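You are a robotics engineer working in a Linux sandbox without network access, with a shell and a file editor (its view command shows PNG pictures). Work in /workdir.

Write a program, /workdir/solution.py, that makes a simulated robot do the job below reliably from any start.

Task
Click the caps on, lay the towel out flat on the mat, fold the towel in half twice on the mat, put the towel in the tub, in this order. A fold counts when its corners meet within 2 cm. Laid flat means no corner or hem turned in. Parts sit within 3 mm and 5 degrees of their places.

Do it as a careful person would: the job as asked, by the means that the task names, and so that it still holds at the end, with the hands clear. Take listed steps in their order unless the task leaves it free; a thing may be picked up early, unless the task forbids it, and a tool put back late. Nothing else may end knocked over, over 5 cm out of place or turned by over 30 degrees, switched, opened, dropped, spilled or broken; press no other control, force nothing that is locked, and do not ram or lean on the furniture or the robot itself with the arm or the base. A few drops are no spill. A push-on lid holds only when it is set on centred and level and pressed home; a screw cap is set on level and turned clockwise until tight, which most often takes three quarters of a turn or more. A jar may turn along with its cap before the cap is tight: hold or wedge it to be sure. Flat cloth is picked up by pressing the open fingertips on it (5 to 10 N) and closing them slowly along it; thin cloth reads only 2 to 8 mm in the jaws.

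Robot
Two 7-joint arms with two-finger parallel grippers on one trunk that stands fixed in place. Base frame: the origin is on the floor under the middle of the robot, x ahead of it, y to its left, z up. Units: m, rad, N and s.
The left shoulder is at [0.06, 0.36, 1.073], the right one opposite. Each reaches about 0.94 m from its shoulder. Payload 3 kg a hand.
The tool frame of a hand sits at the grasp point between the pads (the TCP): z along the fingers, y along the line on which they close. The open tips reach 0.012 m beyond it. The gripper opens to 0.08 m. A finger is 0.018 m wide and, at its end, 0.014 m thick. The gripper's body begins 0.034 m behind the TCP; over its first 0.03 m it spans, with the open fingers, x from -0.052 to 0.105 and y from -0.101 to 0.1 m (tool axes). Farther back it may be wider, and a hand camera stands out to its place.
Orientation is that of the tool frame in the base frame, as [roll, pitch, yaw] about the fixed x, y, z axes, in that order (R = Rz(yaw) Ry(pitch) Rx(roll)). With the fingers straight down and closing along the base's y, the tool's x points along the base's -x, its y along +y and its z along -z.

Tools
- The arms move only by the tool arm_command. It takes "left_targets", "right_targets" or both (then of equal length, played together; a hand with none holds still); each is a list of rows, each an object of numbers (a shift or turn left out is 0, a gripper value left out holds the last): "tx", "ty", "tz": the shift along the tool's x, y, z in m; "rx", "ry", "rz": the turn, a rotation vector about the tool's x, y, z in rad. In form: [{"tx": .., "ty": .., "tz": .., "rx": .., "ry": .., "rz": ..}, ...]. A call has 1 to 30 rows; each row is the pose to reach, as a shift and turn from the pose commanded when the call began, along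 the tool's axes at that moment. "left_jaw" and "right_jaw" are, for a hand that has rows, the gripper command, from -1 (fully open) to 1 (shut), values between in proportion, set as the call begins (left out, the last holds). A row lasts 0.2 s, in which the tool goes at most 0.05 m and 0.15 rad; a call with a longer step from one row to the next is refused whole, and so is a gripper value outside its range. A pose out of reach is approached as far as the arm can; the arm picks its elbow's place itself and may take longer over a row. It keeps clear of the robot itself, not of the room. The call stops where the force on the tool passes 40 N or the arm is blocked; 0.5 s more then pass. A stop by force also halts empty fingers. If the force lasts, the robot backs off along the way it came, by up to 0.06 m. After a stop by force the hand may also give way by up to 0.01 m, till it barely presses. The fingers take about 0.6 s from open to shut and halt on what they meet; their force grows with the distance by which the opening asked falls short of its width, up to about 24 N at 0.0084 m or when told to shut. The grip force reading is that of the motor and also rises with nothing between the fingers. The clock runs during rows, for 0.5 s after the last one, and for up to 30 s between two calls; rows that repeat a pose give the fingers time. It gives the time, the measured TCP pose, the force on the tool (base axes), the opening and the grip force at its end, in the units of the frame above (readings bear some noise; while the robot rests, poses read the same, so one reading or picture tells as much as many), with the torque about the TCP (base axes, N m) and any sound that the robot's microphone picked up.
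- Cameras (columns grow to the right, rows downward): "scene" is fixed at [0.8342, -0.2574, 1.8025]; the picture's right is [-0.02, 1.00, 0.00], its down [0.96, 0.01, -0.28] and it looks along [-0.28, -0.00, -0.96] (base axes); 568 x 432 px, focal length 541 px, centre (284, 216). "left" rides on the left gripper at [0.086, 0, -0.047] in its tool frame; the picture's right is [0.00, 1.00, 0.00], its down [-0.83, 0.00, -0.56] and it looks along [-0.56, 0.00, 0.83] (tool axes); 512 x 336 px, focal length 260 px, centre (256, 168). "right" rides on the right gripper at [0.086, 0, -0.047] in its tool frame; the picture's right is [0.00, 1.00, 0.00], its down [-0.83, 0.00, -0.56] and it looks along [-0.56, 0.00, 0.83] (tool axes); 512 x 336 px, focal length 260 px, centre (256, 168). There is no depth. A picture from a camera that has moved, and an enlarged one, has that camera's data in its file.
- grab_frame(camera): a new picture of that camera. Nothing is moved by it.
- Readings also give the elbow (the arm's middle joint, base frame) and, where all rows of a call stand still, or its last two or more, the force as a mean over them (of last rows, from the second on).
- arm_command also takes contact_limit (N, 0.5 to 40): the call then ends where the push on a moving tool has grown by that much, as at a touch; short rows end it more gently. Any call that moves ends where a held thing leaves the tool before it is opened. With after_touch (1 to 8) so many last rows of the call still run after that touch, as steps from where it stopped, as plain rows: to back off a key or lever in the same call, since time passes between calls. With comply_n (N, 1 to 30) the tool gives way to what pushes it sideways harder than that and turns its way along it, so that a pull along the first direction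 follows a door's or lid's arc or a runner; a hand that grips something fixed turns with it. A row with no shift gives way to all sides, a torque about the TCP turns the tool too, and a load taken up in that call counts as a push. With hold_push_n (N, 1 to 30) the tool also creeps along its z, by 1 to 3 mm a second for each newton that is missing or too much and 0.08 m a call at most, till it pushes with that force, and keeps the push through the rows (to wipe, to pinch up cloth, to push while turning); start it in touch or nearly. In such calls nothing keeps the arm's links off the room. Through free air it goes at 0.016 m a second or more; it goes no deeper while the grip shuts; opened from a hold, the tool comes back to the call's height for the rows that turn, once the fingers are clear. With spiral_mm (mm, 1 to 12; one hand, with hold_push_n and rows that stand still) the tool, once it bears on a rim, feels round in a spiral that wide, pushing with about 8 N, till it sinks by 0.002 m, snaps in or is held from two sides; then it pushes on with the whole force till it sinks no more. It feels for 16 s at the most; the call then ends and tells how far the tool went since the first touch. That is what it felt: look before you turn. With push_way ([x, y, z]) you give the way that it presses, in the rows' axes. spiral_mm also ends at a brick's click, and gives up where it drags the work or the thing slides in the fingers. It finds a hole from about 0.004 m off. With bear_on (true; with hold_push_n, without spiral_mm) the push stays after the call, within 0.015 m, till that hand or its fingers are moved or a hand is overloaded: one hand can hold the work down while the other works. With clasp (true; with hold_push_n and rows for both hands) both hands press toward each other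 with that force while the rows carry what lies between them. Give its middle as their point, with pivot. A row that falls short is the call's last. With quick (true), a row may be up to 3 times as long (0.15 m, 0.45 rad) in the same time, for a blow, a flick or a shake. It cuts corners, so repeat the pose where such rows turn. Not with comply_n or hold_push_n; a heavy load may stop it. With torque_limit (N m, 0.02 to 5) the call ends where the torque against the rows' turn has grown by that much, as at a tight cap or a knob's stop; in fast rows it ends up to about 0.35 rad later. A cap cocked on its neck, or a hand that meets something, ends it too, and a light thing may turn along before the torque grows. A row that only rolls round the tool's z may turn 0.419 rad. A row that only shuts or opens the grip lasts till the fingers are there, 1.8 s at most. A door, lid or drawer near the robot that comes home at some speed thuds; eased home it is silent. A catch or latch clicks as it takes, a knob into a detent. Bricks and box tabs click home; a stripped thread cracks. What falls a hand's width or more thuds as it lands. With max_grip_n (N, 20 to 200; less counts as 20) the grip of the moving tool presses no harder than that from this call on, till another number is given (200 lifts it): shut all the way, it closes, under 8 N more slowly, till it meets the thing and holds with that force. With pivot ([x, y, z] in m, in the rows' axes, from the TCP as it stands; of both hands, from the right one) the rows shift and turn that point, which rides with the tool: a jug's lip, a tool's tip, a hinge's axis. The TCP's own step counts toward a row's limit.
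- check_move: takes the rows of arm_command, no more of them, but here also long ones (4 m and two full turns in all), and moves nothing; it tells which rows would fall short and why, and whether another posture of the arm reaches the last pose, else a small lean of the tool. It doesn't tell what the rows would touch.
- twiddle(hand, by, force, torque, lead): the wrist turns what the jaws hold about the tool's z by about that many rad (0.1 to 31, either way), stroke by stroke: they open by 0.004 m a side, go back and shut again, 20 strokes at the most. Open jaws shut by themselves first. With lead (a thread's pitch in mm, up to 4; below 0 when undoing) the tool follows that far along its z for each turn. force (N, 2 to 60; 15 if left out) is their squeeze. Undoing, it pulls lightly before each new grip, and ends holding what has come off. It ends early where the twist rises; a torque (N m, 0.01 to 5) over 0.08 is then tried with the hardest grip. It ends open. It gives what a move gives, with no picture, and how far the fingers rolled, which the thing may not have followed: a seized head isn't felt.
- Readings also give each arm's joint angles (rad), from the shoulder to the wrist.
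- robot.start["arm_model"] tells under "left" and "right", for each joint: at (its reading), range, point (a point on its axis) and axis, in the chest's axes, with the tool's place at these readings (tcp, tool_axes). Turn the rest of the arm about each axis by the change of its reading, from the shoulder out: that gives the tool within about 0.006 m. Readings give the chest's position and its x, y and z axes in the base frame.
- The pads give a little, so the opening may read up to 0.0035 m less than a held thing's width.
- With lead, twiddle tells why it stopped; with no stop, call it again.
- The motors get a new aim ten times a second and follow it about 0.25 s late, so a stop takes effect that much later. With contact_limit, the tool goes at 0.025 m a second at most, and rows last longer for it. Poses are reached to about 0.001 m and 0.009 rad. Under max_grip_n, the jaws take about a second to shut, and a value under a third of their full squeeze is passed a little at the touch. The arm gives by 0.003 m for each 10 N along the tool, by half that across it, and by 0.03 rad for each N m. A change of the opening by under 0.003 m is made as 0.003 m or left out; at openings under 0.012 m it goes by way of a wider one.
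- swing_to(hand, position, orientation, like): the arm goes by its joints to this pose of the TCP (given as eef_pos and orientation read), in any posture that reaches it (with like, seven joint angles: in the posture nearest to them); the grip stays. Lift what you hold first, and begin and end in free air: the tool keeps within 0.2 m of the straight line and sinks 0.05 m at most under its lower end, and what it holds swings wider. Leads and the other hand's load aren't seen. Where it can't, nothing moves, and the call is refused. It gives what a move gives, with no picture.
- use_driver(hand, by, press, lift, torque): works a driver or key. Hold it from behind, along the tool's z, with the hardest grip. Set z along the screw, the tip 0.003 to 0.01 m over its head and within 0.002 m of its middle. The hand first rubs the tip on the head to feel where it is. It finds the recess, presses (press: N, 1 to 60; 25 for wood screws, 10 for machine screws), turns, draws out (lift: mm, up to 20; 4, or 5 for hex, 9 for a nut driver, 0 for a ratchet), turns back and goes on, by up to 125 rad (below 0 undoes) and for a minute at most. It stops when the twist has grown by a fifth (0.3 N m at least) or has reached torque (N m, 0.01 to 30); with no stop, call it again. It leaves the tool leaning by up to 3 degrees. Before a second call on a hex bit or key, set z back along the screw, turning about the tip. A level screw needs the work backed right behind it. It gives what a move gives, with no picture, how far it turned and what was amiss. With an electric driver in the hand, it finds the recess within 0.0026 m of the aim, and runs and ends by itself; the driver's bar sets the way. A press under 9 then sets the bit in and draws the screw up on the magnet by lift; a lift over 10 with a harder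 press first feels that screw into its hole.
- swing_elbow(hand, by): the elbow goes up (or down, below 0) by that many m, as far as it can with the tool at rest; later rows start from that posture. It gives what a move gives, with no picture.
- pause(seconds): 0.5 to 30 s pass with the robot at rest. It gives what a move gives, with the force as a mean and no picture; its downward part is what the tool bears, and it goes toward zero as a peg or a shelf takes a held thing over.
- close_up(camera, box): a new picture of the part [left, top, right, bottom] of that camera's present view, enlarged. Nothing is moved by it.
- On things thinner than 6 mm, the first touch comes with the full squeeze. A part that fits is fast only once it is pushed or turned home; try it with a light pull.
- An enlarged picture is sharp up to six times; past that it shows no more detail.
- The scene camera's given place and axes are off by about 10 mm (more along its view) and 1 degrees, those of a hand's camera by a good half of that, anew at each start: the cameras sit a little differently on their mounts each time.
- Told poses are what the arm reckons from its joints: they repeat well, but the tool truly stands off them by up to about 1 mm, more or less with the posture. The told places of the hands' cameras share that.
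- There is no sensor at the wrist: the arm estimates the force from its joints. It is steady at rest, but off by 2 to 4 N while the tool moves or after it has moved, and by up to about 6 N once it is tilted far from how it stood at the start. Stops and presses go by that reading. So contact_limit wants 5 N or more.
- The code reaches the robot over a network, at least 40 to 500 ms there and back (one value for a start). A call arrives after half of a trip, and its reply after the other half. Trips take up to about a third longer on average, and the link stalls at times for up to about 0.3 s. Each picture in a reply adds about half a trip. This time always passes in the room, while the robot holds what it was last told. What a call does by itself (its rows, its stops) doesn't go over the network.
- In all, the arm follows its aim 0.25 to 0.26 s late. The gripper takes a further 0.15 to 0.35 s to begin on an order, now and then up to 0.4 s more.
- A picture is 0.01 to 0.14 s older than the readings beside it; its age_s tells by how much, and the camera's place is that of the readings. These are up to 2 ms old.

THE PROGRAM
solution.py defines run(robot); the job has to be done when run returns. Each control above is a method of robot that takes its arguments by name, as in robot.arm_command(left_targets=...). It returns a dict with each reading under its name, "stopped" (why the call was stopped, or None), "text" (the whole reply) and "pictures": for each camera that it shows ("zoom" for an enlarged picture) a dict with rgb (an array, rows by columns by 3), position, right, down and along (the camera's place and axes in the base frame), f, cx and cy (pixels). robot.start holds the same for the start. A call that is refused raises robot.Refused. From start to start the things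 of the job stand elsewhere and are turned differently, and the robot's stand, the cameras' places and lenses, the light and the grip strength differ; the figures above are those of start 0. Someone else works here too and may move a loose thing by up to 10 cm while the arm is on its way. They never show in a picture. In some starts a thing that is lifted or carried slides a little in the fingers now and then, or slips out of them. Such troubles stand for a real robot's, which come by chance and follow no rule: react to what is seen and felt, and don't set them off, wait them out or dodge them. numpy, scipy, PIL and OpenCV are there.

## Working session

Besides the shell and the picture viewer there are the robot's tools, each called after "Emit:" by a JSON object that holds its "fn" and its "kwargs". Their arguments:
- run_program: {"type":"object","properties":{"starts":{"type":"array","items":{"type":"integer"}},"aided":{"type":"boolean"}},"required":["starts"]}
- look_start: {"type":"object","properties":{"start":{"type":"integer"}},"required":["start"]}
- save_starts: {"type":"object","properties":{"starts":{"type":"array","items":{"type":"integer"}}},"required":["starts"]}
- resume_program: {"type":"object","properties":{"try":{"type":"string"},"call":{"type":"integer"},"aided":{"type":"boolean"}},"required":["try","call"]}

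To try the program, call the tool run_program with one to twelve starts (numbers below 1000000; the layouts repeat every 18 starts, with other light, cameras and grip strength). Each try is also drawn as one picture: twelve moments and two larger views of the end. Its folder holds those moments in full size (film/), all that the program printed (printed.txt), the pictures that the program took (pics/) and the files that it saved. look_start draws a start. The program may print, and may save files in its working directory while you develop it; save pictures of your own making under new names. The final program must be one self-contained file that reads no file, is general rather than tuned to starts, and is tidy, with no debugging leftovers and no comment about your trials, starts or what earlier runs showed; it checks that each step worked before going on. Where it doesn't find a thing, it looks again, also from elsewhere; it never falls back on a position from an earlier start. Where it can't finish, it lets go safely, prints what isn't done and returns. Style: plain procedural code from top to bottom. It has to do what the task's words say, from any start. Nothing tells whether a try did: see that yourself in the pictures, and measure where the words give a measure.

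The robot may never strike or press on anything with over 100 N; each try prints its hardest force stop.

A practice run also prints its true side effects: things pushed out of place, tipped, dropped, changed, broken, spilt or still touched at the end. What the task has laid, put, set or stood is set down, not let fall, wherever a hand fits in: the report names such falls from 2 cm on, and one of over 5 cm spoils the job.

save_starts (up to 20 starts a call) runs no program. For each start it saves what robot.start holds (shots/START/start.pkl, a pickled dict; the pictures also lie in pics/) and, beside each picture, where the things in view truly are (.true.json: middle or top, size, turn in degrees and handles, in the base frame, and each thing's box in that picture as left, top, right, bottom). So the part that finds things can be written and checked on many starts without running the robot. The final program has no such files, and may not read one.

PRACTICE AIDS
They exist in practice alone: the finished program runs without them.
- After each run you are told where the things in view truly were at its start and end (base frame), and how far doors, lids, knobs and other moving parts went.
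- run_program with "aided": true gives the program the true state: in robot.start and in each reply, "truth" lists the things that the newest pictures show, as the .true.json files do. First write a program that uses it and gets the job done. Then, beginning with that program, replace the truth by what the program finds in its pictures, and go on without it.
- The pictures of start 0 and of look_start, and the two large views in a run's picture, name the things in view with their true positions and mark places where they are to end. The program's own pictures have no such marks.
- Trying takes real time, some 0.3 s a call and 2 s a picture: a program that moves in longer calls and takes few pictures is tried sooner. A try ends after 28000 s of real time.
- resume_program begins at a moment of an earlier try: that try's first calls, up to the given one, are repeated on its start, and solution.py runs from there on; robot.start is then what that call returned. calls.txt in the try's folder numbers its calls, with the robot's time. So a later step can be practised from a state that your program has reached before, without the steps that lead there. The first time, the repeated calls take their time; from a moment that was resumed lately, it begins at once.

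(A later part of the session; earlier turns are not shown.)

```bash
cd /workdir && wc -l src/*.py dev/*.py && cat src/a_base.py
```

```text
   507 src/a_base.py
   265 src/b_caps.py
   373 src/c_cloth.py
   440 dev/a_base_geo.py
    11 dev/cache.py
    78 dev/dev.py
    12 dev/kin.py
   138 dev/lib0.py
    12 dev/logp.py
    18 dev/mont.py
    17 dev/off.py
    18 dev/t1.py
    42 dev/t2.py
    12 dev/t3.py
    12 dev/t4.py
    12 dev/t5.py
     8 dev/t6.py
    14 dev/t_kin.py
    22 dev/viz.py
    37 dev/x1.py
    26 dev/x2.py
    29 dev/x3.py
    17 dev/x4.py
    12 dev/x5.py
    33 dev/x6.py
    33 dev/x7.py
     5 dev/x8.py
    12 dev/y1.py
    56 dev/y2.py
  2271 total
"""Click the port caps on, lay the towel flat on the mat, fold it twice and put it in the tub.

A hand's pose is [x, y, z, yaw, lean_x, lean_y]: the TCP, the turn about the vertical (0: closing
along y, camera on the robot's side) and how far the fingers lean toward +x and +y (rad).
"""
import itertools
from types import SimpleNamespace

import cv2
import numpy as np
from scipy.optimize import least_squares
from scipy.spatial.transform import Rotation

TABLE = 0.74
MAT_TOP = 0.741
MAT_SIDE = 0.36
TIP = 0.012                     # the fingertips reach this far beyond the TCP
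SIDES = ("left", "right")
OTHER = {"left": "right", "right": "left"}
INWARD = {"left": -1, "right": 1}
CHEST = np.array([0.0, 0.0, 1.073])
SHOULDER = {side: CHEST + [0.06, -0.36 * INWARD[side], 0.0] for side in SIDES}
FINGERS_DOWN = np.diag([-1.0, 1.0, -1.0])

# The bench around the mat's middle, as boxes (x from, x to, y from, y to, top).
BENCH = np.array([
    [-2.0, 2.0, -1.0, -0.395, 3.0],         # wall
    [-0.35, 1.0, 0.555, 1.5, 0.88],         # side counter
    [-0.15, 0.6, 0.585, 1.5, 0.96],         # things on the counter
    [0.05, 0.6, 0.61, 1.5, 1.22],           # press
    [0.33, 0.7, -0.21, 0.21, 1.01],         # leaflet
    [0.22, 0.27, -0.165, -0.115, 0.815],    # filter bell
    [0.22, 0.29, -0.09, 0.06, 0.78],        # filter base
    [0.245, 0.265, -0.025, -0.005, 0.867],  # its stem
    [0.22, 0.25, 0.085, 0.115, 0.79],       # new screen
    [0.235, 0.265, 0.145, 0.175, 0.79],     # burnt screen
    [0.26, 0.30, 0.20, 0.24, 0.751],        # screen retainer
    [0.135, 0.225, -0.33, -0.21, 0.77],     # scrap tray
])

W = SimpleNamespace()           # the robot, its last readings and what has been found so far


class Unfinished(Exception):
    """A step could not be done."""


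# ---------------------------------------------------------------- geometry

def unit(v):
    v = np.asarray(v, float)
    return v / max(np.linalg.norm(v), 1e-9)


def heading(v):
    return float(np.arctan2(v[1], v[0]))


def toward(angle):
    return np.array([np.cos(angle), np.sin(angle)])


def left_of(v):
    return np.array([-v[1], v[0]])


def wrap(angle, period=2 * np.pi):
    return (angle + period / 2) % period - period / 2


def pose_at(xy, z, yaw=0.0, lean=(0.0, 0.0)):
    return np.array([xy[0], xy[1], z, yaw, lean[0], lean[1]], float)


def raised(pose, by):
    return pose + [0, 0, by, 0, 0, 0]


def axes_of(pose):
    """The tool's axes at a pose, or at each of several."""
    pose = np.asarray(pose)
    lean = Rotation.from_rotvec(pose[..., [5, 4, 3]] * [1, -1, 0])
    return (lean * Rotation.from_rotvec(pose[..., 3:4] * [0, 0, 1])).as_matrix() @ FINGERS_DOWN


# ---------------------------------------------------------------- room for the arms

def arm_frames(side, joints):
    """For rows of joint angles: a point on each joint's axis, the axes, the TCP and the tool's axes."""
    model = W.robot.start["arm_model"][side]
    turn, shift = np.tile(np.eye(3), (len(joints), 1, 1)), np.tile(CHEST, (len(joints), 1))
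    points, axes = [], []
    for angle, point, axis in zip((joints - model["at"]).T, model["point"], model["axis"]):
        points.append(turn @ point + shift)
        axes.append(turn @ axis)
        cross = np.cross(np.eye(3), axis)
        angle = angle[:, None, None]
        turn = turn @ (np.eye(3) + np.sin(angle) * cross + (1 - np.cos(angle)) * (cross @ cross))
        shift = points[-1] - turn @ point
    return (np.stack(points, 1), np.stack(axes, 1), turn @ model["tcp"] + shift,
            turn @ np.transpose(model["tool_axes"]))


def posture(side, poses, tuck=0.0):
    """Joint angles for poses, with the elbow up and `tuck` m inward, and how far each falls short."""
    poses = np.atleast_2d(poses)
    wanted, limits = axes_of(poses), np.array(W.robot.start["arm_model"][side]["range"])
    out = poses[:, :2] - 0.207 * wanted[:, :2, 2] - SHOULDER[side][:2]
    bearing = np.arctan2(out[:, 1], out[:, 0])
    inward = INWARD[side] * np.c_[-np.sin(bearing), np.cos(bearing), 0 * bearing]
    joints = np.tile([8 * tuck, 0.4, -8 * tuck, 2.0, 0.0, 0.8, 0.0], (len(poses), 1))
    joints[:, 0] += INWARD[side] * bearing
    joints[:, 6] += INWARD[side] * (bearing - poses[:, 3])
    easy = np.diag([0, 0, 0.002, 0, 0.004, 0, 0])
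    for _ in range(16):
        points, axes, tcp, tool = arm_frames(side, joints)
        miss = np.c_[poses[:, :3] - tcp, 0.15 * np.cross(tool, wanted, axis=1).sum(2)]
        elbow = np.cross(axes, points[:, 3:4] - points) @ inward[..., None] * (np.arange(7) < 3)[:, None]
        slopes = np.concatenate([np.cross(axes, tcp[:, None] - points), 0.3 * axes, 0.06 * elbow,
                                 np.broadcast_to(easy, (len(poses), 7, 7))], 2)
        errors = np.c_[miss, 0.06 * (tuck - ((points[:, 3] - SHOULDER[side]) * inward).sum(1)), -joints @ easy]
        change = np.linalg.solve(slopes @ slopes.transpose(0, 2, 1) + 2e-5 * np.eye(7), slopes @ errors[..., None])[..., 0]
        joints = joints + change / np.maximum(1, abs(change).max(1, keepdims=True) / 0.4)
        joints = np.clip(joints, limits[:, 0] + [0.1, 0.1, 0.1, 0.55, 0.1, 0.1, 0.1], limits[:, 1] - 0.06)
    return joints, np.linalg.norm(miss, axis=1)


def followed(side, joints, start, end):
    """The postures that the arm passes on a straight way, and how far it falls short at the end."""
    limits = np.array(W.robot.start["arm_model"][side]["range"])
    steps = 2 + int(np.linalg.norm(end[:3] - start[:3]) / 0.02 + np.linalg.norm(end[3:] - start[3:]) / 0.1)
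    poses, path = np.linspace(start, end, steps), []
    for position, wanted in zip(poses[:, :3], axes_of(poses)):
        for _ in range(3):
            points, axes, tcp, tool = (part[0] for part in arm_frames(side, joints[None]))
            miss = np.r_[position - tcp, 0.5 * np.cross(tool, wanted, axis=0).sum(1)]
            free = (joints > limits[:, 0]) & (joints < limits[:, 1])
            slopes = np.c_[np.cross(axes, tcp - points), axes] * np.where(free, 1, 0.1)[:, None]
            change = slopes @ np.linalg.solve(slopes.T @ slopes + 1e-4 * np.eye(6), miss)
            joints = np.clip(joints + change * np.where(free, 1, 0.1), limits[:, 0], limits[:, 1])
        path.append(joints)
    return np.array(path), float(np.linalg.norm(miss * [1, 1, 1, 0.2, 0.2, 0.2]))


def hand_balls(gap):
    """Balls (x, y, z, radius) in tool axes that cover the hand; the last six are the fingers."""
    balls = [(x, y, z, 0.008) for x in (-0.018, 0.018) for y in np.linspace(-0.093, 0.093, 11)
             for z in (-0.042, -0.09)]
    balls += [(-0.044, y, z, 0.008) for y in (-0.01, 0.01) for z in (-0.046, -0.07)]
    balls += [(0.09, 0, -0.054, 0.02), (0.055, 0, -0.068, 0.012), (0, 0, -0.13, 0.048)]
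    balls += [(0, way * (gap / 2 + out), z, 0.009) for way in (-1, 1)
              for out, z in ((0.006, 0.002), (0.008, -0.012), (0.016, -0.027))]
    return np.array(balls)


def arm_balls(side, joints, gap):
    """For rows of joint angles, the centres and radii of balls that cover the links and the hand."""
    points, axes, tcp, tool = arm_frames(side, joints)
    elbow, wrist, forearm, along = points[:, 3], points[:, 5], axes[:, 4], tool[..., 2]
    across = -INWARD[side] * np.cross(along, tcp - wrist) / 0.088
    links = [(tcp - 0.207 * along, 0.05), (tcp - 0.257 * along, 0.048), (wrist, 0.06),
             (wrist + 0.075 * across, 0.055), (wrist - 0.12 * forearm + 0.07 * across, 0.04),
             (wrist - 0.24 * forearm, 0.065), (elbow + 0.065 * axes[:, 3], 0.065),
             (elbow - 0.065 * axes[:, 3], 0.065)]
    hand = hand_balls(gap)
    centres = np.concatenate([np.stack([centre for centre, _ in links], 1),
                              tcp[:, None] + hand[:, :3] @ tool.transpose(0, 2, 1)], 1)
    return centres, np.r_[[radius + 0.01 for _, radius in links], hand[:, 3]]


def box_gap(centres, radii, boxes):
    """For each set of balls, the least distance to boxes that stand up from the floor."""
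    p = centres[..., None, :]
    d = np.stack([np.maximum(boxes[:, 0] - p[..., 0], p[..., 0] - boxes[:, 1]),
                  np.maximum(boxes[:, 2] - p[..., 1], p[..., 1] - boxes[:, 3]),
                  p[..., 2] - boxes[:, 4]], -1)
    outside = np.linalg.norm(np.maximum(d, 0), axis=-1) + np.minimum(d.max(-1), 0)
    return (outside - radii[:, None]).min((-1, -2))


def clearance(side, joints, gap=0.0, things=None):
    """For rows of joint angles, the arm's least distance from the bench and the things on it."""
    centres, radii = arm_balls(side, joints, gap)
    gaps = [box_gap(centres - [*W.mat, 0], radii, BENCH), (centres[..., 2] - radii)[:, :-6].min(1) - TABLE + 0.004]
    for middle, yaw, boxes in W.things.values() if things is None else things:
        turn = Rotation.from_rotvec([0, 0, yaw]).as_matrix()
        gaps.append(box_gap((centres - [*middle, 0]) @ turn, radii, boxes))
    return np.min(gaps, 0)


def room(side, poses, gap=0.0, things=None, tuck=0.0):
    """The clearance at each pose; below zero also where the pose is out of reach."""
    joints, miss = posture(side, poses, tuck)
    return np.where(miss < 0.001, clearance(side, joints, gap, things), -0.01 - miss)


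def room_between(joints):
    """The least distance between the two arms, for rows of joint angles ({side: rows})."""
    (a, a_radii), (b, b_radii) = (arm_balls(side, np.atleast_2d(joints[side]), 0.05) for side in SIDES)
    return (np.linalg.norm(a[:, :, None] - b[:, None], axis=-1) - a_radii[:, None] - b_radii).min((1, 2))


def way_room(ways, starts):
    """The least room that the arms have on their ways ({side: poses}) from postures ({side: joints})."""
    paths, space = {side: joints_of(side) for side in SIDES}, 0.012
    for side, way in ways.items():
        path = [starts[side][None]]
        for start, end in zip(way, way[1:]):
            leg, miss = followed(side, path[-1][-1], start, end)
            path.append(leg[np.linspace(0, len(leg) - 1, 7, dtype=int)[1:]])
            space = min(space, 0.012 - 3 * max(miss - 0.002, 0))
        paths[side] = np.vstack(path)
        space = min(space, clearance(side, paths[side], 0.03).min())
    return min(space, room_between(paths).min())


def within_reach(side, pose):
    """The pose, leaned away from the shoulder as far as is needed to reach it."""
    out = unit(pose[:2] - SHOULDER[side][:2])
    leaned = pose + np.outer(np.arange(0, 1.2, 0.05), [0, 0, 0, 0, *out])
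    if np.linalg.norm(pose[:3] - SHOULDER[side]) < 0.55:
        return pose
    return leaned[np.maximum(posture(side, leaned)[1], 0.0008).argmin()]


# ---------------------------------------------------------------- motion

def call(control, **arguments):
    reply = getattr(W.robot, control)(**arguments)
    W.now.update(reply)
    W.snaps += "snap" in reply.get("heard", "")
    return reply


def measured(side):
    axes = Rotation.from_euler("xyz", W.now[side + "_orientation"]).as_matrix()
    return np.array(W.now[side + "_eef_pos"]), axes


def joints_of(side):
    return np.array(W.now[side + "_joint angles"])


def pose_of(side):
    position, axes = measured(side)
    lean = unit(axes[:2, 2]) * np.arccos(np.clip(-axes[2, 2], -1, 1))
    upright = axes_of(pose_at((0, 0), 0, 0, lean)) @ FINGERS_DOWN
    yaw = heading(-(upright.T @ axes)[:, 0])
    guess = heading(position - SHOULDER[side]) - INWARD[side] * joints_of(side)[6]
    return np.array([*position, guess + wrap(yaw - guess), *lean])


def opening(side):
    return W.now[side + "_finger_gap"]


def jaw_value(gap):
    return float(np.clip(1 - gap / 0.04, -1, 1))


def row_to(origin, pose):
    position, axes = origin
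    shift = axes.T @ (pose[:3] - position)
    turn = Rotation.from_matrix(axes.T @ axes_of(pose)).as_rotvec()
    return dict(zip(("tx", "ty", "tz", "rx", "ry", "rz"), map(float, (*shift, *turn))))


def move(ways, step=0.045, gaps=None, rest=0, **options):
    """Take hands through their poses together ({side: poses}); returns why it stopped, if it did."""
    ways = {side: np.vstack([pose_of(side), poses]) for side, poses in ways.items()}
    legs = np.diff(np.stack(list(ways.values())), axis=1)
    cost = np.maximum(np.linalg.norm(legs[..., :3], axis=-1) / step,
                      np.linalg.norm(legs[..., 3:], axis=-1) / 0.13).max(0) + 1e-6
    knots = np.r_[0, np.cumsum(cost)]
    times = np.linspace(0, knots[-1], int(np.ceil(knots[-1])) + 1)[1:]
    times = np.r_[times, [knots[-1]] * rest]
    paths = {side: np.stack([np.interp(times, knots, column) for column in way.T], 1)
             for side, way in ways.items()}
    origins = {side: measured(side) for side in ways}
    options.update({side + "_jaw": jaw_value(gap) for side, gap in (gaps or {}).items()})
    for first in range(0, len(times), 30):
        part = {side: path[first:first + 30] for side, path in paths.items()}
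        rows = {side + "_targets": [row_to(origins[side], pose) for pose in part[side]] for side in ways}
        stopped = call("arm_command", **rows, **options)["stopped"]
        if stopped:
            return stopped
        origins = {side: (part[side][-1, :3], axes_of(part[side][-1])) for side in ways}
    return None


def stand(sides, rows=1, gap=None, **options):
    """Keep hands where they are for some rows, with a new opening if one is given."""
    for side in sides:
        options[side + "_targets"] = [{"tz": 0.0}] * rows
        if gap is not None:
            options[side + "_jaw"] = jaw_value(gap)
    return call("arm_command", **options)


def swing(side, pose, joints):
    """Take a hand to a pose by its joints, so that the arm ends in a known posture."""
    angles = Rotation.from_matrix(axes_of(pose)).as_euler("xyz")
    try:
        call("swing_to", hand=side, position=pose[:3].tolist(), orientation=angles.tolist(), like=joints.tolist())
    except W.robot.Refused as e:
        say('REFUSED', e)
        move({side: pose})


def travel(side, goal, gap=None, height=0.90, tuck=0.0, above=0.0):
    """Take a hand to a pose, or to a point `above` it, by a way that is clear of the room and the other arm."""
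    here, hover, ways = pose_of(side), raised(goal, above), []
    arrived = followed(side, posture(side, goal, tuck)[0][0], goal, hover)[0][-1]
    for lift, inset in ((0, 0), (0, 0.05), (0.03, 0.05), (0.03, 0.1), (0.08, 0.1), (0.15, 0.15)):
        ends, legs, short = [], [], 0.0
        for pose, joints in ((here, joints_of(side)), (hover, arrived)):
            end = pose.copy()
            if end[2] < height + lift + 0.03 * bool(inset):
                end[:3] = *(end[:2] + inset * unit(W.mat + [-0.05, 0] - end[:2])), max(end[2], height + lift)
                end = within_reach(side, end)
            leg, miss = followed(side, joints, pose, end)
            ends, legs, short = ends + [end], legs + [leg], max(short, miss - 0.002)
        path = np.vstack([legs[0][1:], np.linspace(legs[0][-1], legs[1][-1], 16), legs[1][:0:-1]])
        crossing = slice(len(legs[0]), len(legs[0]) + 14)
        space = min(clearance(side, path[crossing], 0.06).min(), clearance(side, path).min() + 0.012, 0.012,
                    room_between({side: path, OTHER[side]: joints_of(OTHER[side])}).min() + 0.02) - 3 * short
        ways.append((space, ends, legs[1][-1]))
        if space == 0.012:
            break
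    space, ends, joints = max(ways, key=lambda way: way[0])
    if space < 0.008: say('tight way', space)
    if np.linalg.norm(ends[0] - here) > 0.005:
        move({side: ends[0]})
    swing(side, ends[1], joints)
    if gap is not None or np.linalg.norm(ends[1] - hover) > 0.001:
        move({side: hover}, gaps=None if gap is None else {side: gap})


def parking(side):
    """A pose from which the arm hides nothing on the mat and leaves the other arm its room."""
    if side == "left":
        return pose_at((0.42, max(W.mat[1] + 0.42, 0.2)), 1.05)
    return pose_at((0.44, min(W.mat[1] - 0.22, -0.37)), 1.02)


def park(*sides):
    for side in sides:
        if np.linalg.norm(pose_of(side)[:3] - parking(side)[:3]) > 0.01:
            travel(side, parking(side))


# ---------------------------------------------------------------- cameras

def colour_cast(rgb):
    """The tint that a camera gives to the grey things which fill most of its view."""
    pixels = cv2.blur(rgb.astype(np.float32), (5, 5))[::4, ::4].reshape(-1, 3)
    pixels = pixels[(pixels.min(1) > 50) & (pixels.max(1) < 245)]
    tints, cast = pixels / pixels.mean(1, keepdims=True), np.ones(3, np.float32)
    for spread in (0.16, 0.08, 0.04):
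        grey = abs(tints - cast).max(1) < spread
        if grey.sum() > 100:
            cast = np.median(tints[grey], 0)
    return cast


def corrected(picture, camera, error=None):
    """A picture with its camera's true place, from the error of the mount (turn, shift)."""
    error = W.error[camera] if error is None else error
    axes = np.stack([picture["right"], picture["down"], picture["along"]], 1)
    return SimpleNamespace(rgb=picture["rgb"], told=picture, camera=camera, f=picture["f"],
                           centre=np.array([picture["cx"], picture["cy"]]) - 0.5,
                           eye=picture["position"] + axes @ error[3:],
                           axes=axes @ cv2.Rodrigues(np.array(error[:3], float))[0])


def look(camera):
    return corrected(call("grab_frame", camera=camera)["pictures"][camera], camera)


def expected_view(side, position, axes):
    """The camera of a hand whose tool is at this position, with these axes."""
    start = W.robot.start
    view = corrected(start["pictures"][side], side)
    turn = axes @ Rotation.from_euler("xyz", start[side + "_orientation"]).as_matrix().T
    view.eye, view.axes = position + turn @ (view.eye - start[side + "_eef_pos"]), turn @ view.axes
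    return view


def close_look(camera, points, margin):
    """An enlarged picture of the part of a hand camera's view that holds the points."""
    view = expected_view(camera, *measured(camera))
    pixels, size = project(view, points), np.array(view.rgb.shape[1::-1])
    low = np.clip(pixels.min(0) - margin, 0, size - 40)
    high = np.clip(pixels.max(0) + margin, low + 40, size)
    reply = call("close_up", camera=camera, box=[int(v) for v in (*low, *high)])
    return corrected(reply["pictures"]["zoom"], camera)


def project(view, points):
    local = (np.asarray(points, float) - view.eye) @ view.axes
    return view.centre + view.f * local[..., :2] / np.maximum(local[..., 2:], 1e-3)


def on_plane(view, pixels, z):
    flat = (np.asarray(pixels, float) - view.centre) / view.f
    rays = np.concatenate([flat, np.ones_like(flat[..., :1])], -1) @ view.axes.T
    return view.eye[:2] + rays[..., :2] * (z - view.eye[2]) / np.minimum(rays[..., 2:], -1e-3)


def from_above(view, image, corner, size, z, cell):
    """An image of the view laid onto the plane at z: rows run along x, columns along y."""
    x, y = np.meshgrid(*(corner[i] + np.arange(0, size[i], cell) for i in (0, 1)), indexing="ij")
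    pixels = project(view, np.stack([x, y, np.full_like(x, z)], -1)).astype(np.float32)
    return cv2.remap(image, pixels[..., 0], pixels[..., 1], cv2.INTER_LINEAR)


def channels(view):
    smooth = cv2.GaussianBlur(view.rgb.astype(np.float32), (0, 0), 0.7) / W.cast[view.camera]
    return smooth[..., 0], smooth[..., 1], smooth[..., 2]


def contours_of(mask, least=0):
    found = cv2.findContours(mask.astype(np.uint8), cv2.RETR_EXTERNAL, cv2.CHAIN_APPROX_NONE)[0]
    return sorted((c[:, 0] for c in found if cv2.contourArea(c) > least), key=cv2.contourArea, reverse=True)


def looking(side, target, yaw, distance, slant):
    """The pose from which the hand's camera sees a point, looking `slant` off the vertical."""
    pose = pose_at(target, 0, yaw, (slant - 0.597) * toward(yaw))
    sight = np.r_[np.sin(slant) * toward(yaw), -np.cos(slant)]
    pose[:3] = np.r_[target[:2], TABLE] - distance * sight - axes_of(pose) @ [0.086, 0, -0.047]
    return within_reach(side, pose)


# ---------------------------------------------------------------- the mat, and the cameras' true places

def greenness(view):
    r, g, b = channels(view)
    return np.where(g > 0.93 * b, (g - r) / (g + r + 10), 0).astype(np.float32)


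def rough_mat(views):
    """The middle of the square that holds the most green, or None."""
    corner, cell = np.array([0.1, -1.0]), 0.004
    green = np.max([from_above(view, greenness(view), corner, (1.0, 1.6), MAT_TOP, cell) > 0.16
                    for view in views], 0)
    cover = cv2.blur(green.astype(np.float32), (int(MAT_SIDE / cell),) * 2, borderType=cv2.BORDER_CONSTANT)
    if cover.max() < 0.4:
        return None
    return corner + cell * np.argwhere(cover > cover.max() - 0.01).mean(0)


def mat_edge(view):
    """Pixels on the outline of the mat."""
    r, g, _ = channels(view)
    excess = (g - r) * cv2.dilate(np.uint8(greenness(view) > 0.16), np.ones((5, 5)))
    plateau = cv2.dilate(cv2.blur(excess, (3, 3)), np.ones((9, 9)))
    outline = contours_of(cv2.resize(excess - 0.5 * plateau, None, fx=2, fy=2) > 0)[0][::6] / 2 - 0.25
    inside = (outline > 2).all(1) & (outline < np.array(view.rgb.shape[1::-1]) - 3).all(1)
    return outline[inside]


def fit_cameras(views):
    """Fit the mat's place, the hand cameras' mounts and the blur of edges to the mat's outline."""
    edges = [(SIDES.index(view.camera), view.told, mat_edge(view)) for view in views]

    def misfit(x):
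        parts = [x[2:3] / 0.002, x[3:15] / np.tile([0.02] * 3 + [0.01] * 3, 2) * 0.3]
        for index, told, pixels in edges:
            view = corrected(told, SIDES[index], x[3 + 6 * index:9 + 6 * index])
            points = on_plane(view, pixels, MAT_TOP)
            local = (points - x[:2]) @ np.array([toward(x[2]), left_of(toward(x[2]))]).T
            distance = np.hypot(np.linalg.norm(points - view.eye[:2], axis=1), view.eye[2] - MAT_TOP)
            parts.append((abs(local).max(1) - MAT_SIDE / 2) * view.f / distance + 100 * x[15])
        return np.concatenate(parts)

    x = np.r_[W.mat, 0, W.error["left"], W.error["right"], 0.005]
    for scale in (10, 3, 1, 0.5):
        x = least_squares(misfit, x, loss="cauchy", f_scale=scale, x_scale=0.01, max_nfev=25).x
    W.mat, W.error["left"], W.error["right"] = x[:2], x[3:9], x[9:15]
    return np.mean(abs(misfit(x)) < 1)


def find_mat():
    views = [corrected(W.robot.start["pictures"][name], name) for name in W.error]
    W.mat = rough_mat(views)
    if W.mat is None:
        move({side: pose_at((0.42, SHOULDER[side][1] * 0.9), 1.12) for side in SIDES})
        W.mat = rough_mat([look(name) for name in W.error])
    if W.mat is None:
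        raise Unfinished("the mat was not found")
    sights = {"left": [((-0.05, 0.06), -1.5, 0.40), ((-0.08, 0.08), -0.8, 0.36), ((-0.13, 0.14), 0.3, 0.2)],
              "right": [((-0.05, -0.03), 0.0, 0.42), ((-0.10, 0.02), 1.2, 0.30), ((-0.12, -0.13), -1.2, 0.2)]}
    views = []
    for side in SIDES:
        park(OTHER[side])
        for offset, yaw, distance in sights[side]:
            travel(side, looking(side, W.mat + offset, yaw, distance, 0.5))
            views.append(look(side))
    if fit_cameras(views) < 0.5:
        raise Unfinished("the mat's outline does not fit the pictures")


def begin(robot):
    W.robot, W.now, W.things, W.snaps = robot, dict(robot.start), {}, 0
    W.error = {name: np.zeros(6) for name in ("scene", *SIDES)}
    W.cast = {name: colour_cast(robot.start["pictures"][name]["rgb"]) for name in W.error}
```

```bash
cd /workdir && cat src/c_cloth.py
```

```text
# ---------------------------------------------------------------- seeing the towel

CELL = 0.001
TUB = np.array([[-0.1, 0.1, -0.1, -0.094, 0.79], [-0.1, 0.1, 0.094, 0.1, 0.79],
                [-0.1, -0.094, -0.1, 0.1, 0.79], [0.094, 0.1, -0.1, 0.1, 0.79]])


def red(view):
    """Where a picture shows the red of the towel."""
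    r, g, b = channels(view)
    return (r - g > 0.28 * r + 4) & (g - b < 0.3 * (r - b) + 4)


def unhidden(view):
    """The pixels of a picture taken just now that no arm hides."""
    free = np.ones(view.rgb.shape[:2], np.uint8)
    for side in SIDES:
        centres, radii = arm_balls(side, joints_of(side)[None], opening(side))
        own = slice(-6, None) if side == view.camera else slice(None)
        for centre, radius in zip(centres[0, own], radii[own]):
            depth = (centre - view.eye) @ view.axes[:, 2]
            if depth > radius + 0.01:
                size = view.f * (radius * 1.3 + (0.003 if side == view.camera else 0.012)) / depth
                cv2.circle(free, np.int32(project(view, centre)), int(size), 0, -1)
    return free


def bench_map(view, mask, z=MAT_TOP + 0.002):
    """A mask laid onto the bench: 1 where it holds, -1 where it does not, 0 where the bench is not seen."""
    plane = from_above(view, np.float32(mask * 2.0 - 1) * unhidden(view), W.mat + [-0.3, -0.3], (0.56, 0.86), z, CELL)
    return np.sign(plane)


def towel_in(maps):
    """The towel's outline (anticlockwise) in maps of the bench, and whether all of it was seen."""
    cloth = np.uint8((np.max(maps, 0) > 0) & (np.min(maps, 0) >= 0))
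    cloth[522:, :220] = 0       # the filter bell is red as well
    found = contours_of(cv2.morphologyEx(cloth, cv2.MORPH_OPEN, np.ones((3, 3))), 3000)
    if not found:
        return None, False
    unseen = cv2.dilate(np.uint8(~np.any(maps, 0)), np.ones((7, 7)))
    ring = np.vstack([found[0], found[0][:1]])[:, ::-1] * CELL
    way = np.r_[0, np.cumsum(np.linalg.norm(np.diff(ring, axis=0), axis=1))]
    ring = np.stack([np.interp(np.arange(0, way[-1], CELL), way, column) for column in ring.T], 1)
    if cv2.contourArea(np.float32(ring), True) < 0:
        ring = ring[::-1]
    return W.mat + [-0.3, -0.3] + ring, not unseen[found[0][:, 1], found[0][:, 0]].any()


def corners_of(outline):
    """The points of an outline, each with its way inward and how much it is like a flat corner (0 to 1)."""
    count = len(outline)
    ahead, behind = (np.roll(outline, way * 22, 0) - outline for way in (-1, 1))
    angles = np.arctan2(ahead[:, 0] * behind[:, 1] - ahead[:, 1] * behind[:, 0], (ahead * behind).sum(1)) % (2 * np.pi)
    corners = []
    for i in np.argsort(angles)[:np.sum(angles < 2.45)]:
        if all(abs(wrap(i - corner.index, count)) > 24 for corner in corners):
            (p, a, first), (q, b, second) = (line_through(outline[(i + way * np.arange(8, 55)) % count]) for way in (1, -1))
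            blunt = np.hypot((outline[i] - p) @ left_of(a), (outline[i] - q) @ left_of(b))
            flaws = np.array([a @ b / 0.2, max(first, second) / 0.0028, blunt / 0.007])
            corners.append(SimpleNamespace(index=i, xy=outline[i], inward=unit(a + b), square=np.exp(-flaws @ flaws)))
    return corners


def line_through(points):
    """The middle and the direction of a run of points, and how far they stray from that line."""
    middle = points.mean(0)
    along = np.linalg.svd(points - middle, full_matrices=False)[2][0]
    return middle, along * np.sign(along @ (points[-1] - points[0])), abs((points - middle) @ left_of(along)).max()


def frame_of(outline):
    """The four points where the straight sides of a roughly oblong outline would meet, anticlockwise."""
    box = cv2.boxPoints(cv2.minAreaRect(np.float32(outline))).astype(float)
    box = box[np.argsort([heading(point - box.mean(0)) for point in box])]
    for reach in (0.02, 0.005):
        lines = []
        for a, b in zip(box, np.roll(box, -1, 0)):
            part = (outline - a) @ (b - a) / ((b - a) @ (b - a))
            near = (abs(part - 0.5) < 0.36) & (abs((outline - a) @ left_of(unit(b - a))) < reach)
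            lines.append(line_through(outline[near] if near.sum() > 20 else np.array([a, b]))[:2])
        box = np.array([p + a * ((q - p) @ left_of(b)) / (a @ left_of(b)) for (p, a), (q, b) in zip(lines[-1:] + lines, lines)])
    return box


def area_of(outline):
    return cv2.contourArea(np.float32(outline))


def towel_view(side):
    """A new picture of a hand's camera, and its map of the towel."""
    view = look(side)
    W.view = view
    return bench_map(view, red(view))


def see_towel():
    """Look at the towel from two places or more, beginning where it was left; returns its outline."""
    maps = []
    for turn in range(8):
        side = "left" if W.towel[1] > W.mat[1] + 0.25 else "right"
        aim = np.clip(W.towel + [0.02, 0.08 * (-1) ** turn], W.mat - [0.2, 0.15], W.mat + [0.15, 0.36])
        park(OTHER[side])
        travel(side, looking(side, aim, 0.0, 0.40 + 0.02 * (turn // 2), 0.3), 0.08)
        maps.append(towel_view(side))
        outline, whole = towel_in(maps)
        if outline is None:
            W.towel, maps = W.mat + [(0.1, 0.35), (0.0, 0.0), (-0.1, 0.3)][turn % 3], []
            continue
        W.towel = (outline.min(0) + outline.max(0)) / 2
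        if len(maps) > (1 if whole else 3):
            return outline
    raise Unfinished("the towel was not found")


# ---------------------------------------------------------------- handling cloth

TOWEL_SIDE = 0.29
TOUCH = MAT_TOP + TIP + 0.0015  # height of the TCP with the fingertips on one layer of cloth
PINCH_GAP = 0.045


def in_yaw_range(side, xy, yaw):
    """The same turn of the hand, as the angle that the wrist can make at a place."""
    middle = heading(xy - SHOULDER[side][:2]) + 0.78 * INWARD[side]
    return middle + wrap(yaw - middle)


def low_poses(side, xy, closing, turns, gap):
    """Poses with the fingertips on the cloth that close about along a direction, the best first."""
    poses, costs = [], []
    for turn, half, lean in itertools.product(turns, (0.5, -0.5), (0.0, 0.2, -0.2, 0.4, -0.4, -0.6, -0.8)):
        yaw = in_yaw_range(side, xy, heading(closing) + turn + half * np.pi)
        poses.append(pose_at(xy, TOUCH + 0.006 * abs(lean), yaw, lean * toward(yaw)))
        costs.append(0.005 * abs(turn) + 0.004 * abs(lean) + 0.001 * abs(yaw))
    space = room(side, np.array(poses), gap)
    best = []
    for i in np.argsort(costs - np.minimum(space, 0.01)):
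        if space[i] > 0.002 and all(abs(poses[i][3] - pose[3]) > 0.1 for pose in best):
            best.append(poses[i])
    return best


def pinch_poses(side, corner):
    return low_poses(side, corner.xy + 0.016 * corner.inward, corner.inward, (0.0, 0.35, -0.35, 0.7, -0.7), PINCH_GAP)


def holds_cloth(side):
    return 0.0012 < opening(side) < 0.03


def touch_down(side, pose, force):
    """Lower the fingertips until they bear on what lies at a pose, and press with about that force."""
    for limit in (5, 8):
        move({side: raised(pose, -0.008)}, step=0.003, contact_limit=limit)
        if pose_of(side)[2] < pose[2] + 0.0025:
            break
    move({side: raised(pose_of(side), -0.0003 * force)})


def pinch(side, corner, pose, tuck=0.0):
    """Press the open fingertips on a corner and close them along it; tells whether they hold cloth."""
    travel(side, pose, PINCH_GAP, 0.86, tuck, 0.06)
    for deeper in (0.0, 0.005, 0.01):
        outline, _ = towel_in([towel_view(side)])
        if outline is None or np.linalg.norm(outline - corner.xy, axis=1).min() > 0.03:
            return False
        shifts = [seen.xy - corner.xy for seen in corners_of(outline) if seen.inward @ corner.inward > 0.7]
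        shift = min([shift for shift in shifts if np.linalg.norm(shift) < 0.04] or [np.zeros(2)], key=np.linalg.norm)
        aim = pose + [*(shift + deeper * corner.inward), 0, 0, 0, 0]
        if room(side, aim, PINCH_GAP, tuck=tuck)[0] < 0:
            return False
        move({side: raised(aim, 0.025)}, gaps={side: PINCH_GAP + 2 * deeper})
        touch_down(side, aim, 6)
        stand([side], 3, 0.0, hold_push_n=7, push_way=(-measured(side)[1][2]).tolist(), max_grip_n=20)
        show('pinch %s %s' % (shift.round(3), deeper), side)
        move({side: raised(pose_of(side), 0.008) + [*(0.015 * corner.inward * holds_cloth(side)), 0, 0, 0, 0]})
        if holds_cloth(side):
            return True
        move({side: raised(pose, 0.06)}, gaps={side: PINCH_GAP})
    return False


def let_go(*sides):
    stand(sides, 2, 0.035)
    move({side: raised(pose_of(side), 0.07) for side in sides}, step=0.03)


def carry(ways, **options):
    """Move hands that hold the towel; if that fails, put down what they still hold. Tells whether it worked."""
    stopped = move(ways, **options)
    if not stopped and all(map(holds_cloth, ways)):
        return True
    say('CARRY FAILED', stopped)
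    for z in (None, 0.79):
        move({side: within_reach(side, pose_at(W.mat + [-0.05, 0.03 - 0.11 * INWARD[side]], z or max(pose_of(side)[2], 0.86),
                                               pose_of(side)[3])) for side in ways})
    let_go(*ways)
    return False


# ---------------------------------------------------------------- spreading the towel

def one_hand_way(side, grip, start, end, yaw):
    """From a grip up till the towel hangs over `start`, and from there down onto the bench toward `end`."""
    steps = [(grip[:2] + 0.03 * unit(W.towel - grip[:2]), 0.82, grip[3]), (W.towel, 1.0, (grip[3] + yaw) / 2),
             (W.towel, 1.16, yaw), (start, 1.16, yaw)]
    steps += [(start + part * (end - start), z, yaw) for part, z in ((0.2, 1.10), (0.5, 0.98), (0.85, 0.85), (1.0, 0.775))]
    return [grip] + [within_reach(side, pose_at(*step)) for step in steps]


def hang_by_one(corners):
    """Hang the towel from the first of some corners that can be had, and draw it out on the bench."""
    for corner, side in itertools.product(corners, SIDES):
        lines = [((-0.02, -0.03), (0.12, 0.38)), ((-0.14, 0.0), (0.13, 0.33)), ((0.12, 0.3), (-0.13, -0.06))]
        for grip, line, yaw in itertools.product(pinch_poses(side, corner)[:2], W.mat + lines, (-0.4, 0.4, -1.2)):
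            way = one_hand_way(side, grip, *line, yaw)
            park(OTHER[side])
            if way_room({side: way}, {side: posture(side, grip)[0][0]}) > 0.002:
                snap('one', W.view, None, [corner.xy])
                if pinch(side, corner, grip) and carry({side: way[1:5]}, rest=3) and carry({side: way[5:]}, step=0.035):
                    let_go(side)
                    W.towel = line.mean(0)
                return
    raise Unfinished("no part of the towel is within reach")


def two_hand_ways(grips, span, style):
    """From two grips up till the towel hangs between the hands (to the fifth pose), and down onto the mat."""
    line, middle = grips["left"][:2] - grips["right"][:2], (grips["left"][:2] + grips["right"][:2]) / 2
    angle, ways = wrap(heading(line) - np.pi / 2), {}
    first, last = (W.mat + [x, style.y] for x in style.x)
    way = np.sign(last[0] - first[0])
    for side, grip in grips.items():
        out = -INWARD[side]
        hanging = grip[3] - angle + wrap(np.pi / 2 - grip[3] + angle, np.pi)
        steps = [(middle, 0.82, 0.0, 0), *((middle + part * (W.mat + [0.0, style.y] - middle), z, part, 1)
                                           for part, z in ((0.33, 0.95), (0.67, 1.06), (1.0, 1.07)))]
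        poses = [pose_at(xy + out * np.linalg.norm(line) / 2 * toward(np.pi / 2 + angle * (1 - part)), z,
                         grip[3] + part * (hanging - grip[3]), (0, -out * style.lean * leaning)) for xy, z, part, leaning in steps]
        for xy, z, part in ((first, 1.06, 0), (first + [0.04 * way, 0], 1.0, 0), (last - [0.09 * way, 0], 0.85, 0.7), (last, TOUCH + 0.01, 1)):
            poses.append(pose_at(xy + [0, out * span / 2], z, hanging + part * out * way * style.turn,
                                 (0, -out * style.lean * (1 - part))))
        ways[side] = [grip] + [within_reach(side, pose) for pose in poses]
    return ways


def lay_styles(by_hem):
    """Ways to draw the hanging towel onto the mat, the best first."""
    runs = [(-0.19, 0.125), (-0.15, 0.125), (0.14, -0.13)] if by_hem else [(-0.19, 0.1), (-0.14, 0.11), (0.13, -0.14)]
    return [SimpleNamespace(x=x, y=0.01 if by_hem else 0.03, lean=lean, turn=turn)
            for x in runs for lean in (0.0, 0.45) for turn in (np.pi / 4, 0.0)]


def stretch():
    """Draw the hands apart until the cloth between them is taut; returns their distance."""
    here = {side: pose_of(side) for side in SIDES}
    line = here["left"][:2] - here["right"][:2]
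    more = (0.39 - np.linalg.norm(line)) * unit(line)
    move({side: here[side] - [*(INWARD[side] * more / 2), 0, 0, 0, 0] for side in SIDES}, step=0.004, contact_limit=5)
    return np.linalg.norm(pose_of("left")[:3] - pose_of("right")[:3])


def pairs_of(outline, corners):
    """Pairs of corners (for the left and the right hand) from which the towel may fall open, the best first."""
    pairs = []
    for a, b in itertools.permutations(corners, 2):
        span, angle = np.linalg.norm(a.xy - b.xy), abs(wrap(heading(a.xy - b.xy) - np.pi / 2))
        if span < 0.19 or angle > 2.0:
            continue
        off = (outline - b.xy) @ left_of(unit(a.xy - b.xy))
        bulge = min(off.max(), -off.min())
        by_hem = abs(span - TOWEL_SIDE + 0.01) < 0.03 and bulge < 0.02
        again = len(W.held) and max(np.linalg.norm(W.held - corner.xy, axis=1).min() for corner in (a, b)) < 0.05
        merit = (min(span, 0.33) - 3 * bulge - 0.02 * angle - 0.2 * again
                 + (0.15 if by_hem else 0.03) * (a.square + b.square))
        pairs.append(SimpleNamespace(corners={"left": a, "right": b}, span=span, by_hem=by_hem, merit=merit))
    return sorted((pair for pair in pairs if pair.merit > 0.12), key=lambda pair: -pair.merit)


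def plan_two_hands(pair):
    """Grips, the right elbow's tuck and a way of laying for which the arms have room, or None."""
    options = {side: pinch_poses(side, pair.corners[side]) for side in SIDES}
    choices = sorted(itertools.product(*(range(len(options[side])) for side in SIDES)), key=sum)
    tried = 0
    for choice, tuck in itertools.product(choices, (0.0, 0.12)):
        grips = {side: options[side][i] for side, i in zip(SIDES, choice)}
        starts = {side: posture(side, grips[side], tuck * (side == "right"))[0][0] for side in SIDES}
        if room_between(starts)[0] < 0.02 or tried == 6:
            continue
        tried += 1
        for style in lay_styles(pair.by_hem):
            if way_room(two_hand_ways(grips, pair.span - 0.02 * pair.by_hem, style), starts) > 0.002:
                return grips, tuck, style
    return None


def hang_by_two(pair, grips, tuck, style):
    """Hang the towel from two corners, stretch it and draw it down onto the mat."""
    park("right")
    if not (pinch("left", pair.corners["left"], grips["left"]) and pinch("right", pair.corners["right"], grips["right"], tuck)):
        return let_go(*SIDES)
    grips, W.towel = {side: pose_of(side) for side in SIDES}, W.mat
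    if not carry({side: way[1:5] for side, way in two_hand_ways(grips, pair.span, style).items()}):
        return
    span = stretch() - 0.005
    look('scene'); own('hang %.3f' % span)
    starts, options = {side: joints_of(side) for side in SIDES}, []
    for style in [style] + lay_styles(span < TOWEL_SIDE - 0.005):
        ways = {side: [pose_of(side)] + way[5:] for side, way in two_hand_ways(grips, span, style).items()}
        options.append((min(way_room(ways, starts), 0.002), ways))
        if options[-1][0] == 0.002:
            break
    space, ways = max(options, key=lambda option: option[0])
    say('lay', space, style)
    if carry({side: way[1] for side, way in ways.items()}, rest=3) and carry({side: way[2:] for side, way in ways.items()}, step=0.03):
        W.held = np.array([way[-1][:2] for way in ways.values()])
        let_go(*SIDES)


def smooth_corner(tip, inward, layers=1):
    """Brush a turned-up tip outward, press it flat, and rub it in and out to free a tucked one."""
    for side in ("right", "left"):
        poses = low_poses(side, tip + 0.012 * inward, inward, (0.0, np.pi / 2, 0.8, -0.8), 0.0)
        if poses:
            break
    else:
        return
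    pose, step = raised(poses[0], 0.002 * (layers - 1)), np.r_[inward, 0, 0, 0, 0]
    park(OTHER[side])
    travel(side, pose + 0.045 * step, 0.0, 0.84, above=0.035)
    peek('before', side, tip, 0.035)
    move({side: [raised(pose + 0.045 * step, 0.0025), raised(pose, 0.0025)]}, step=0.012)
    touch_down(side, pose, 4)
    pressed = pose_of(side)
    move({side: [pressed + 0.012 * step, pressed]}, step=0.005); show('rubbed', side)
    move({side: raised(pressed, 0.04)})
    peek('after', side, tip, 0.035); own()


def spread_towel():
    """Lay the towel out flat on the mat; returns its corners."""
    W.held, smoothed, best, stalled = [], 0, 0.0, 0
    for _ in range(W.rounds):
        outline = see_towel()
        corners, frame, cover = corners_of(outline), frame_of(outline), area_of(outline) / TOWEL_SIDE ** 2
        sides = np.linalg.norm(frame - np.roll(frame, 1, 0), axis=1)
        lacking = np.linalg.norm(outline - frame[:, None], axis=-1).min(1)
        say('SEEN %.3f' % cover, sides.round(3), lacking.round(3), brief(corners)); own()
        if cover > 0.93 and abs(sides - TOWEL_SIDE).max() < 0.014 and lacking.max() < 0.04 and smoothed < 3:
            snap('flat', W.view, outline, frame)
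            if lacking.max() < 0.005:
                return frame
            smoothed += 1
            for tip in frame[lacking >= 0.005]:
                smooth_corner(tip, unit(frame.mean(0) - tip))
            continue
        smoothed, stalled, best = 0, 0 if cover > best + 0.03 else stalled + 1, max(best, cover)
        pairs = pairs_of(outline, corners) if np.linalg.norm(outline.max(0) - outline.min(0)) > 0.33 and stalled < 3 else []
        for pair in pairs[:4]:
            plan = plan_two_hands(pair)
            say('pair %.3f %.3f' % (pair.merit, pair.span), pair.by_hem, plan and plan[1:])
            if plan:
                snap('two', W.view, outline, [c.xy for c in pair.corners.values()])
                hang_by_two(pair, *plan)
                break
        else:
            hang_by_one(sorted(corners, key=lambda corner: -corner.square - 3 * np.linalg.norm(corner.xy - W.towel)))
            W.held, best, stalled = [], 0.0, 0
    outline = see_towel(); snap('last', W.view, outline)
    raise Unfinished("the towel does not lie flat")
```

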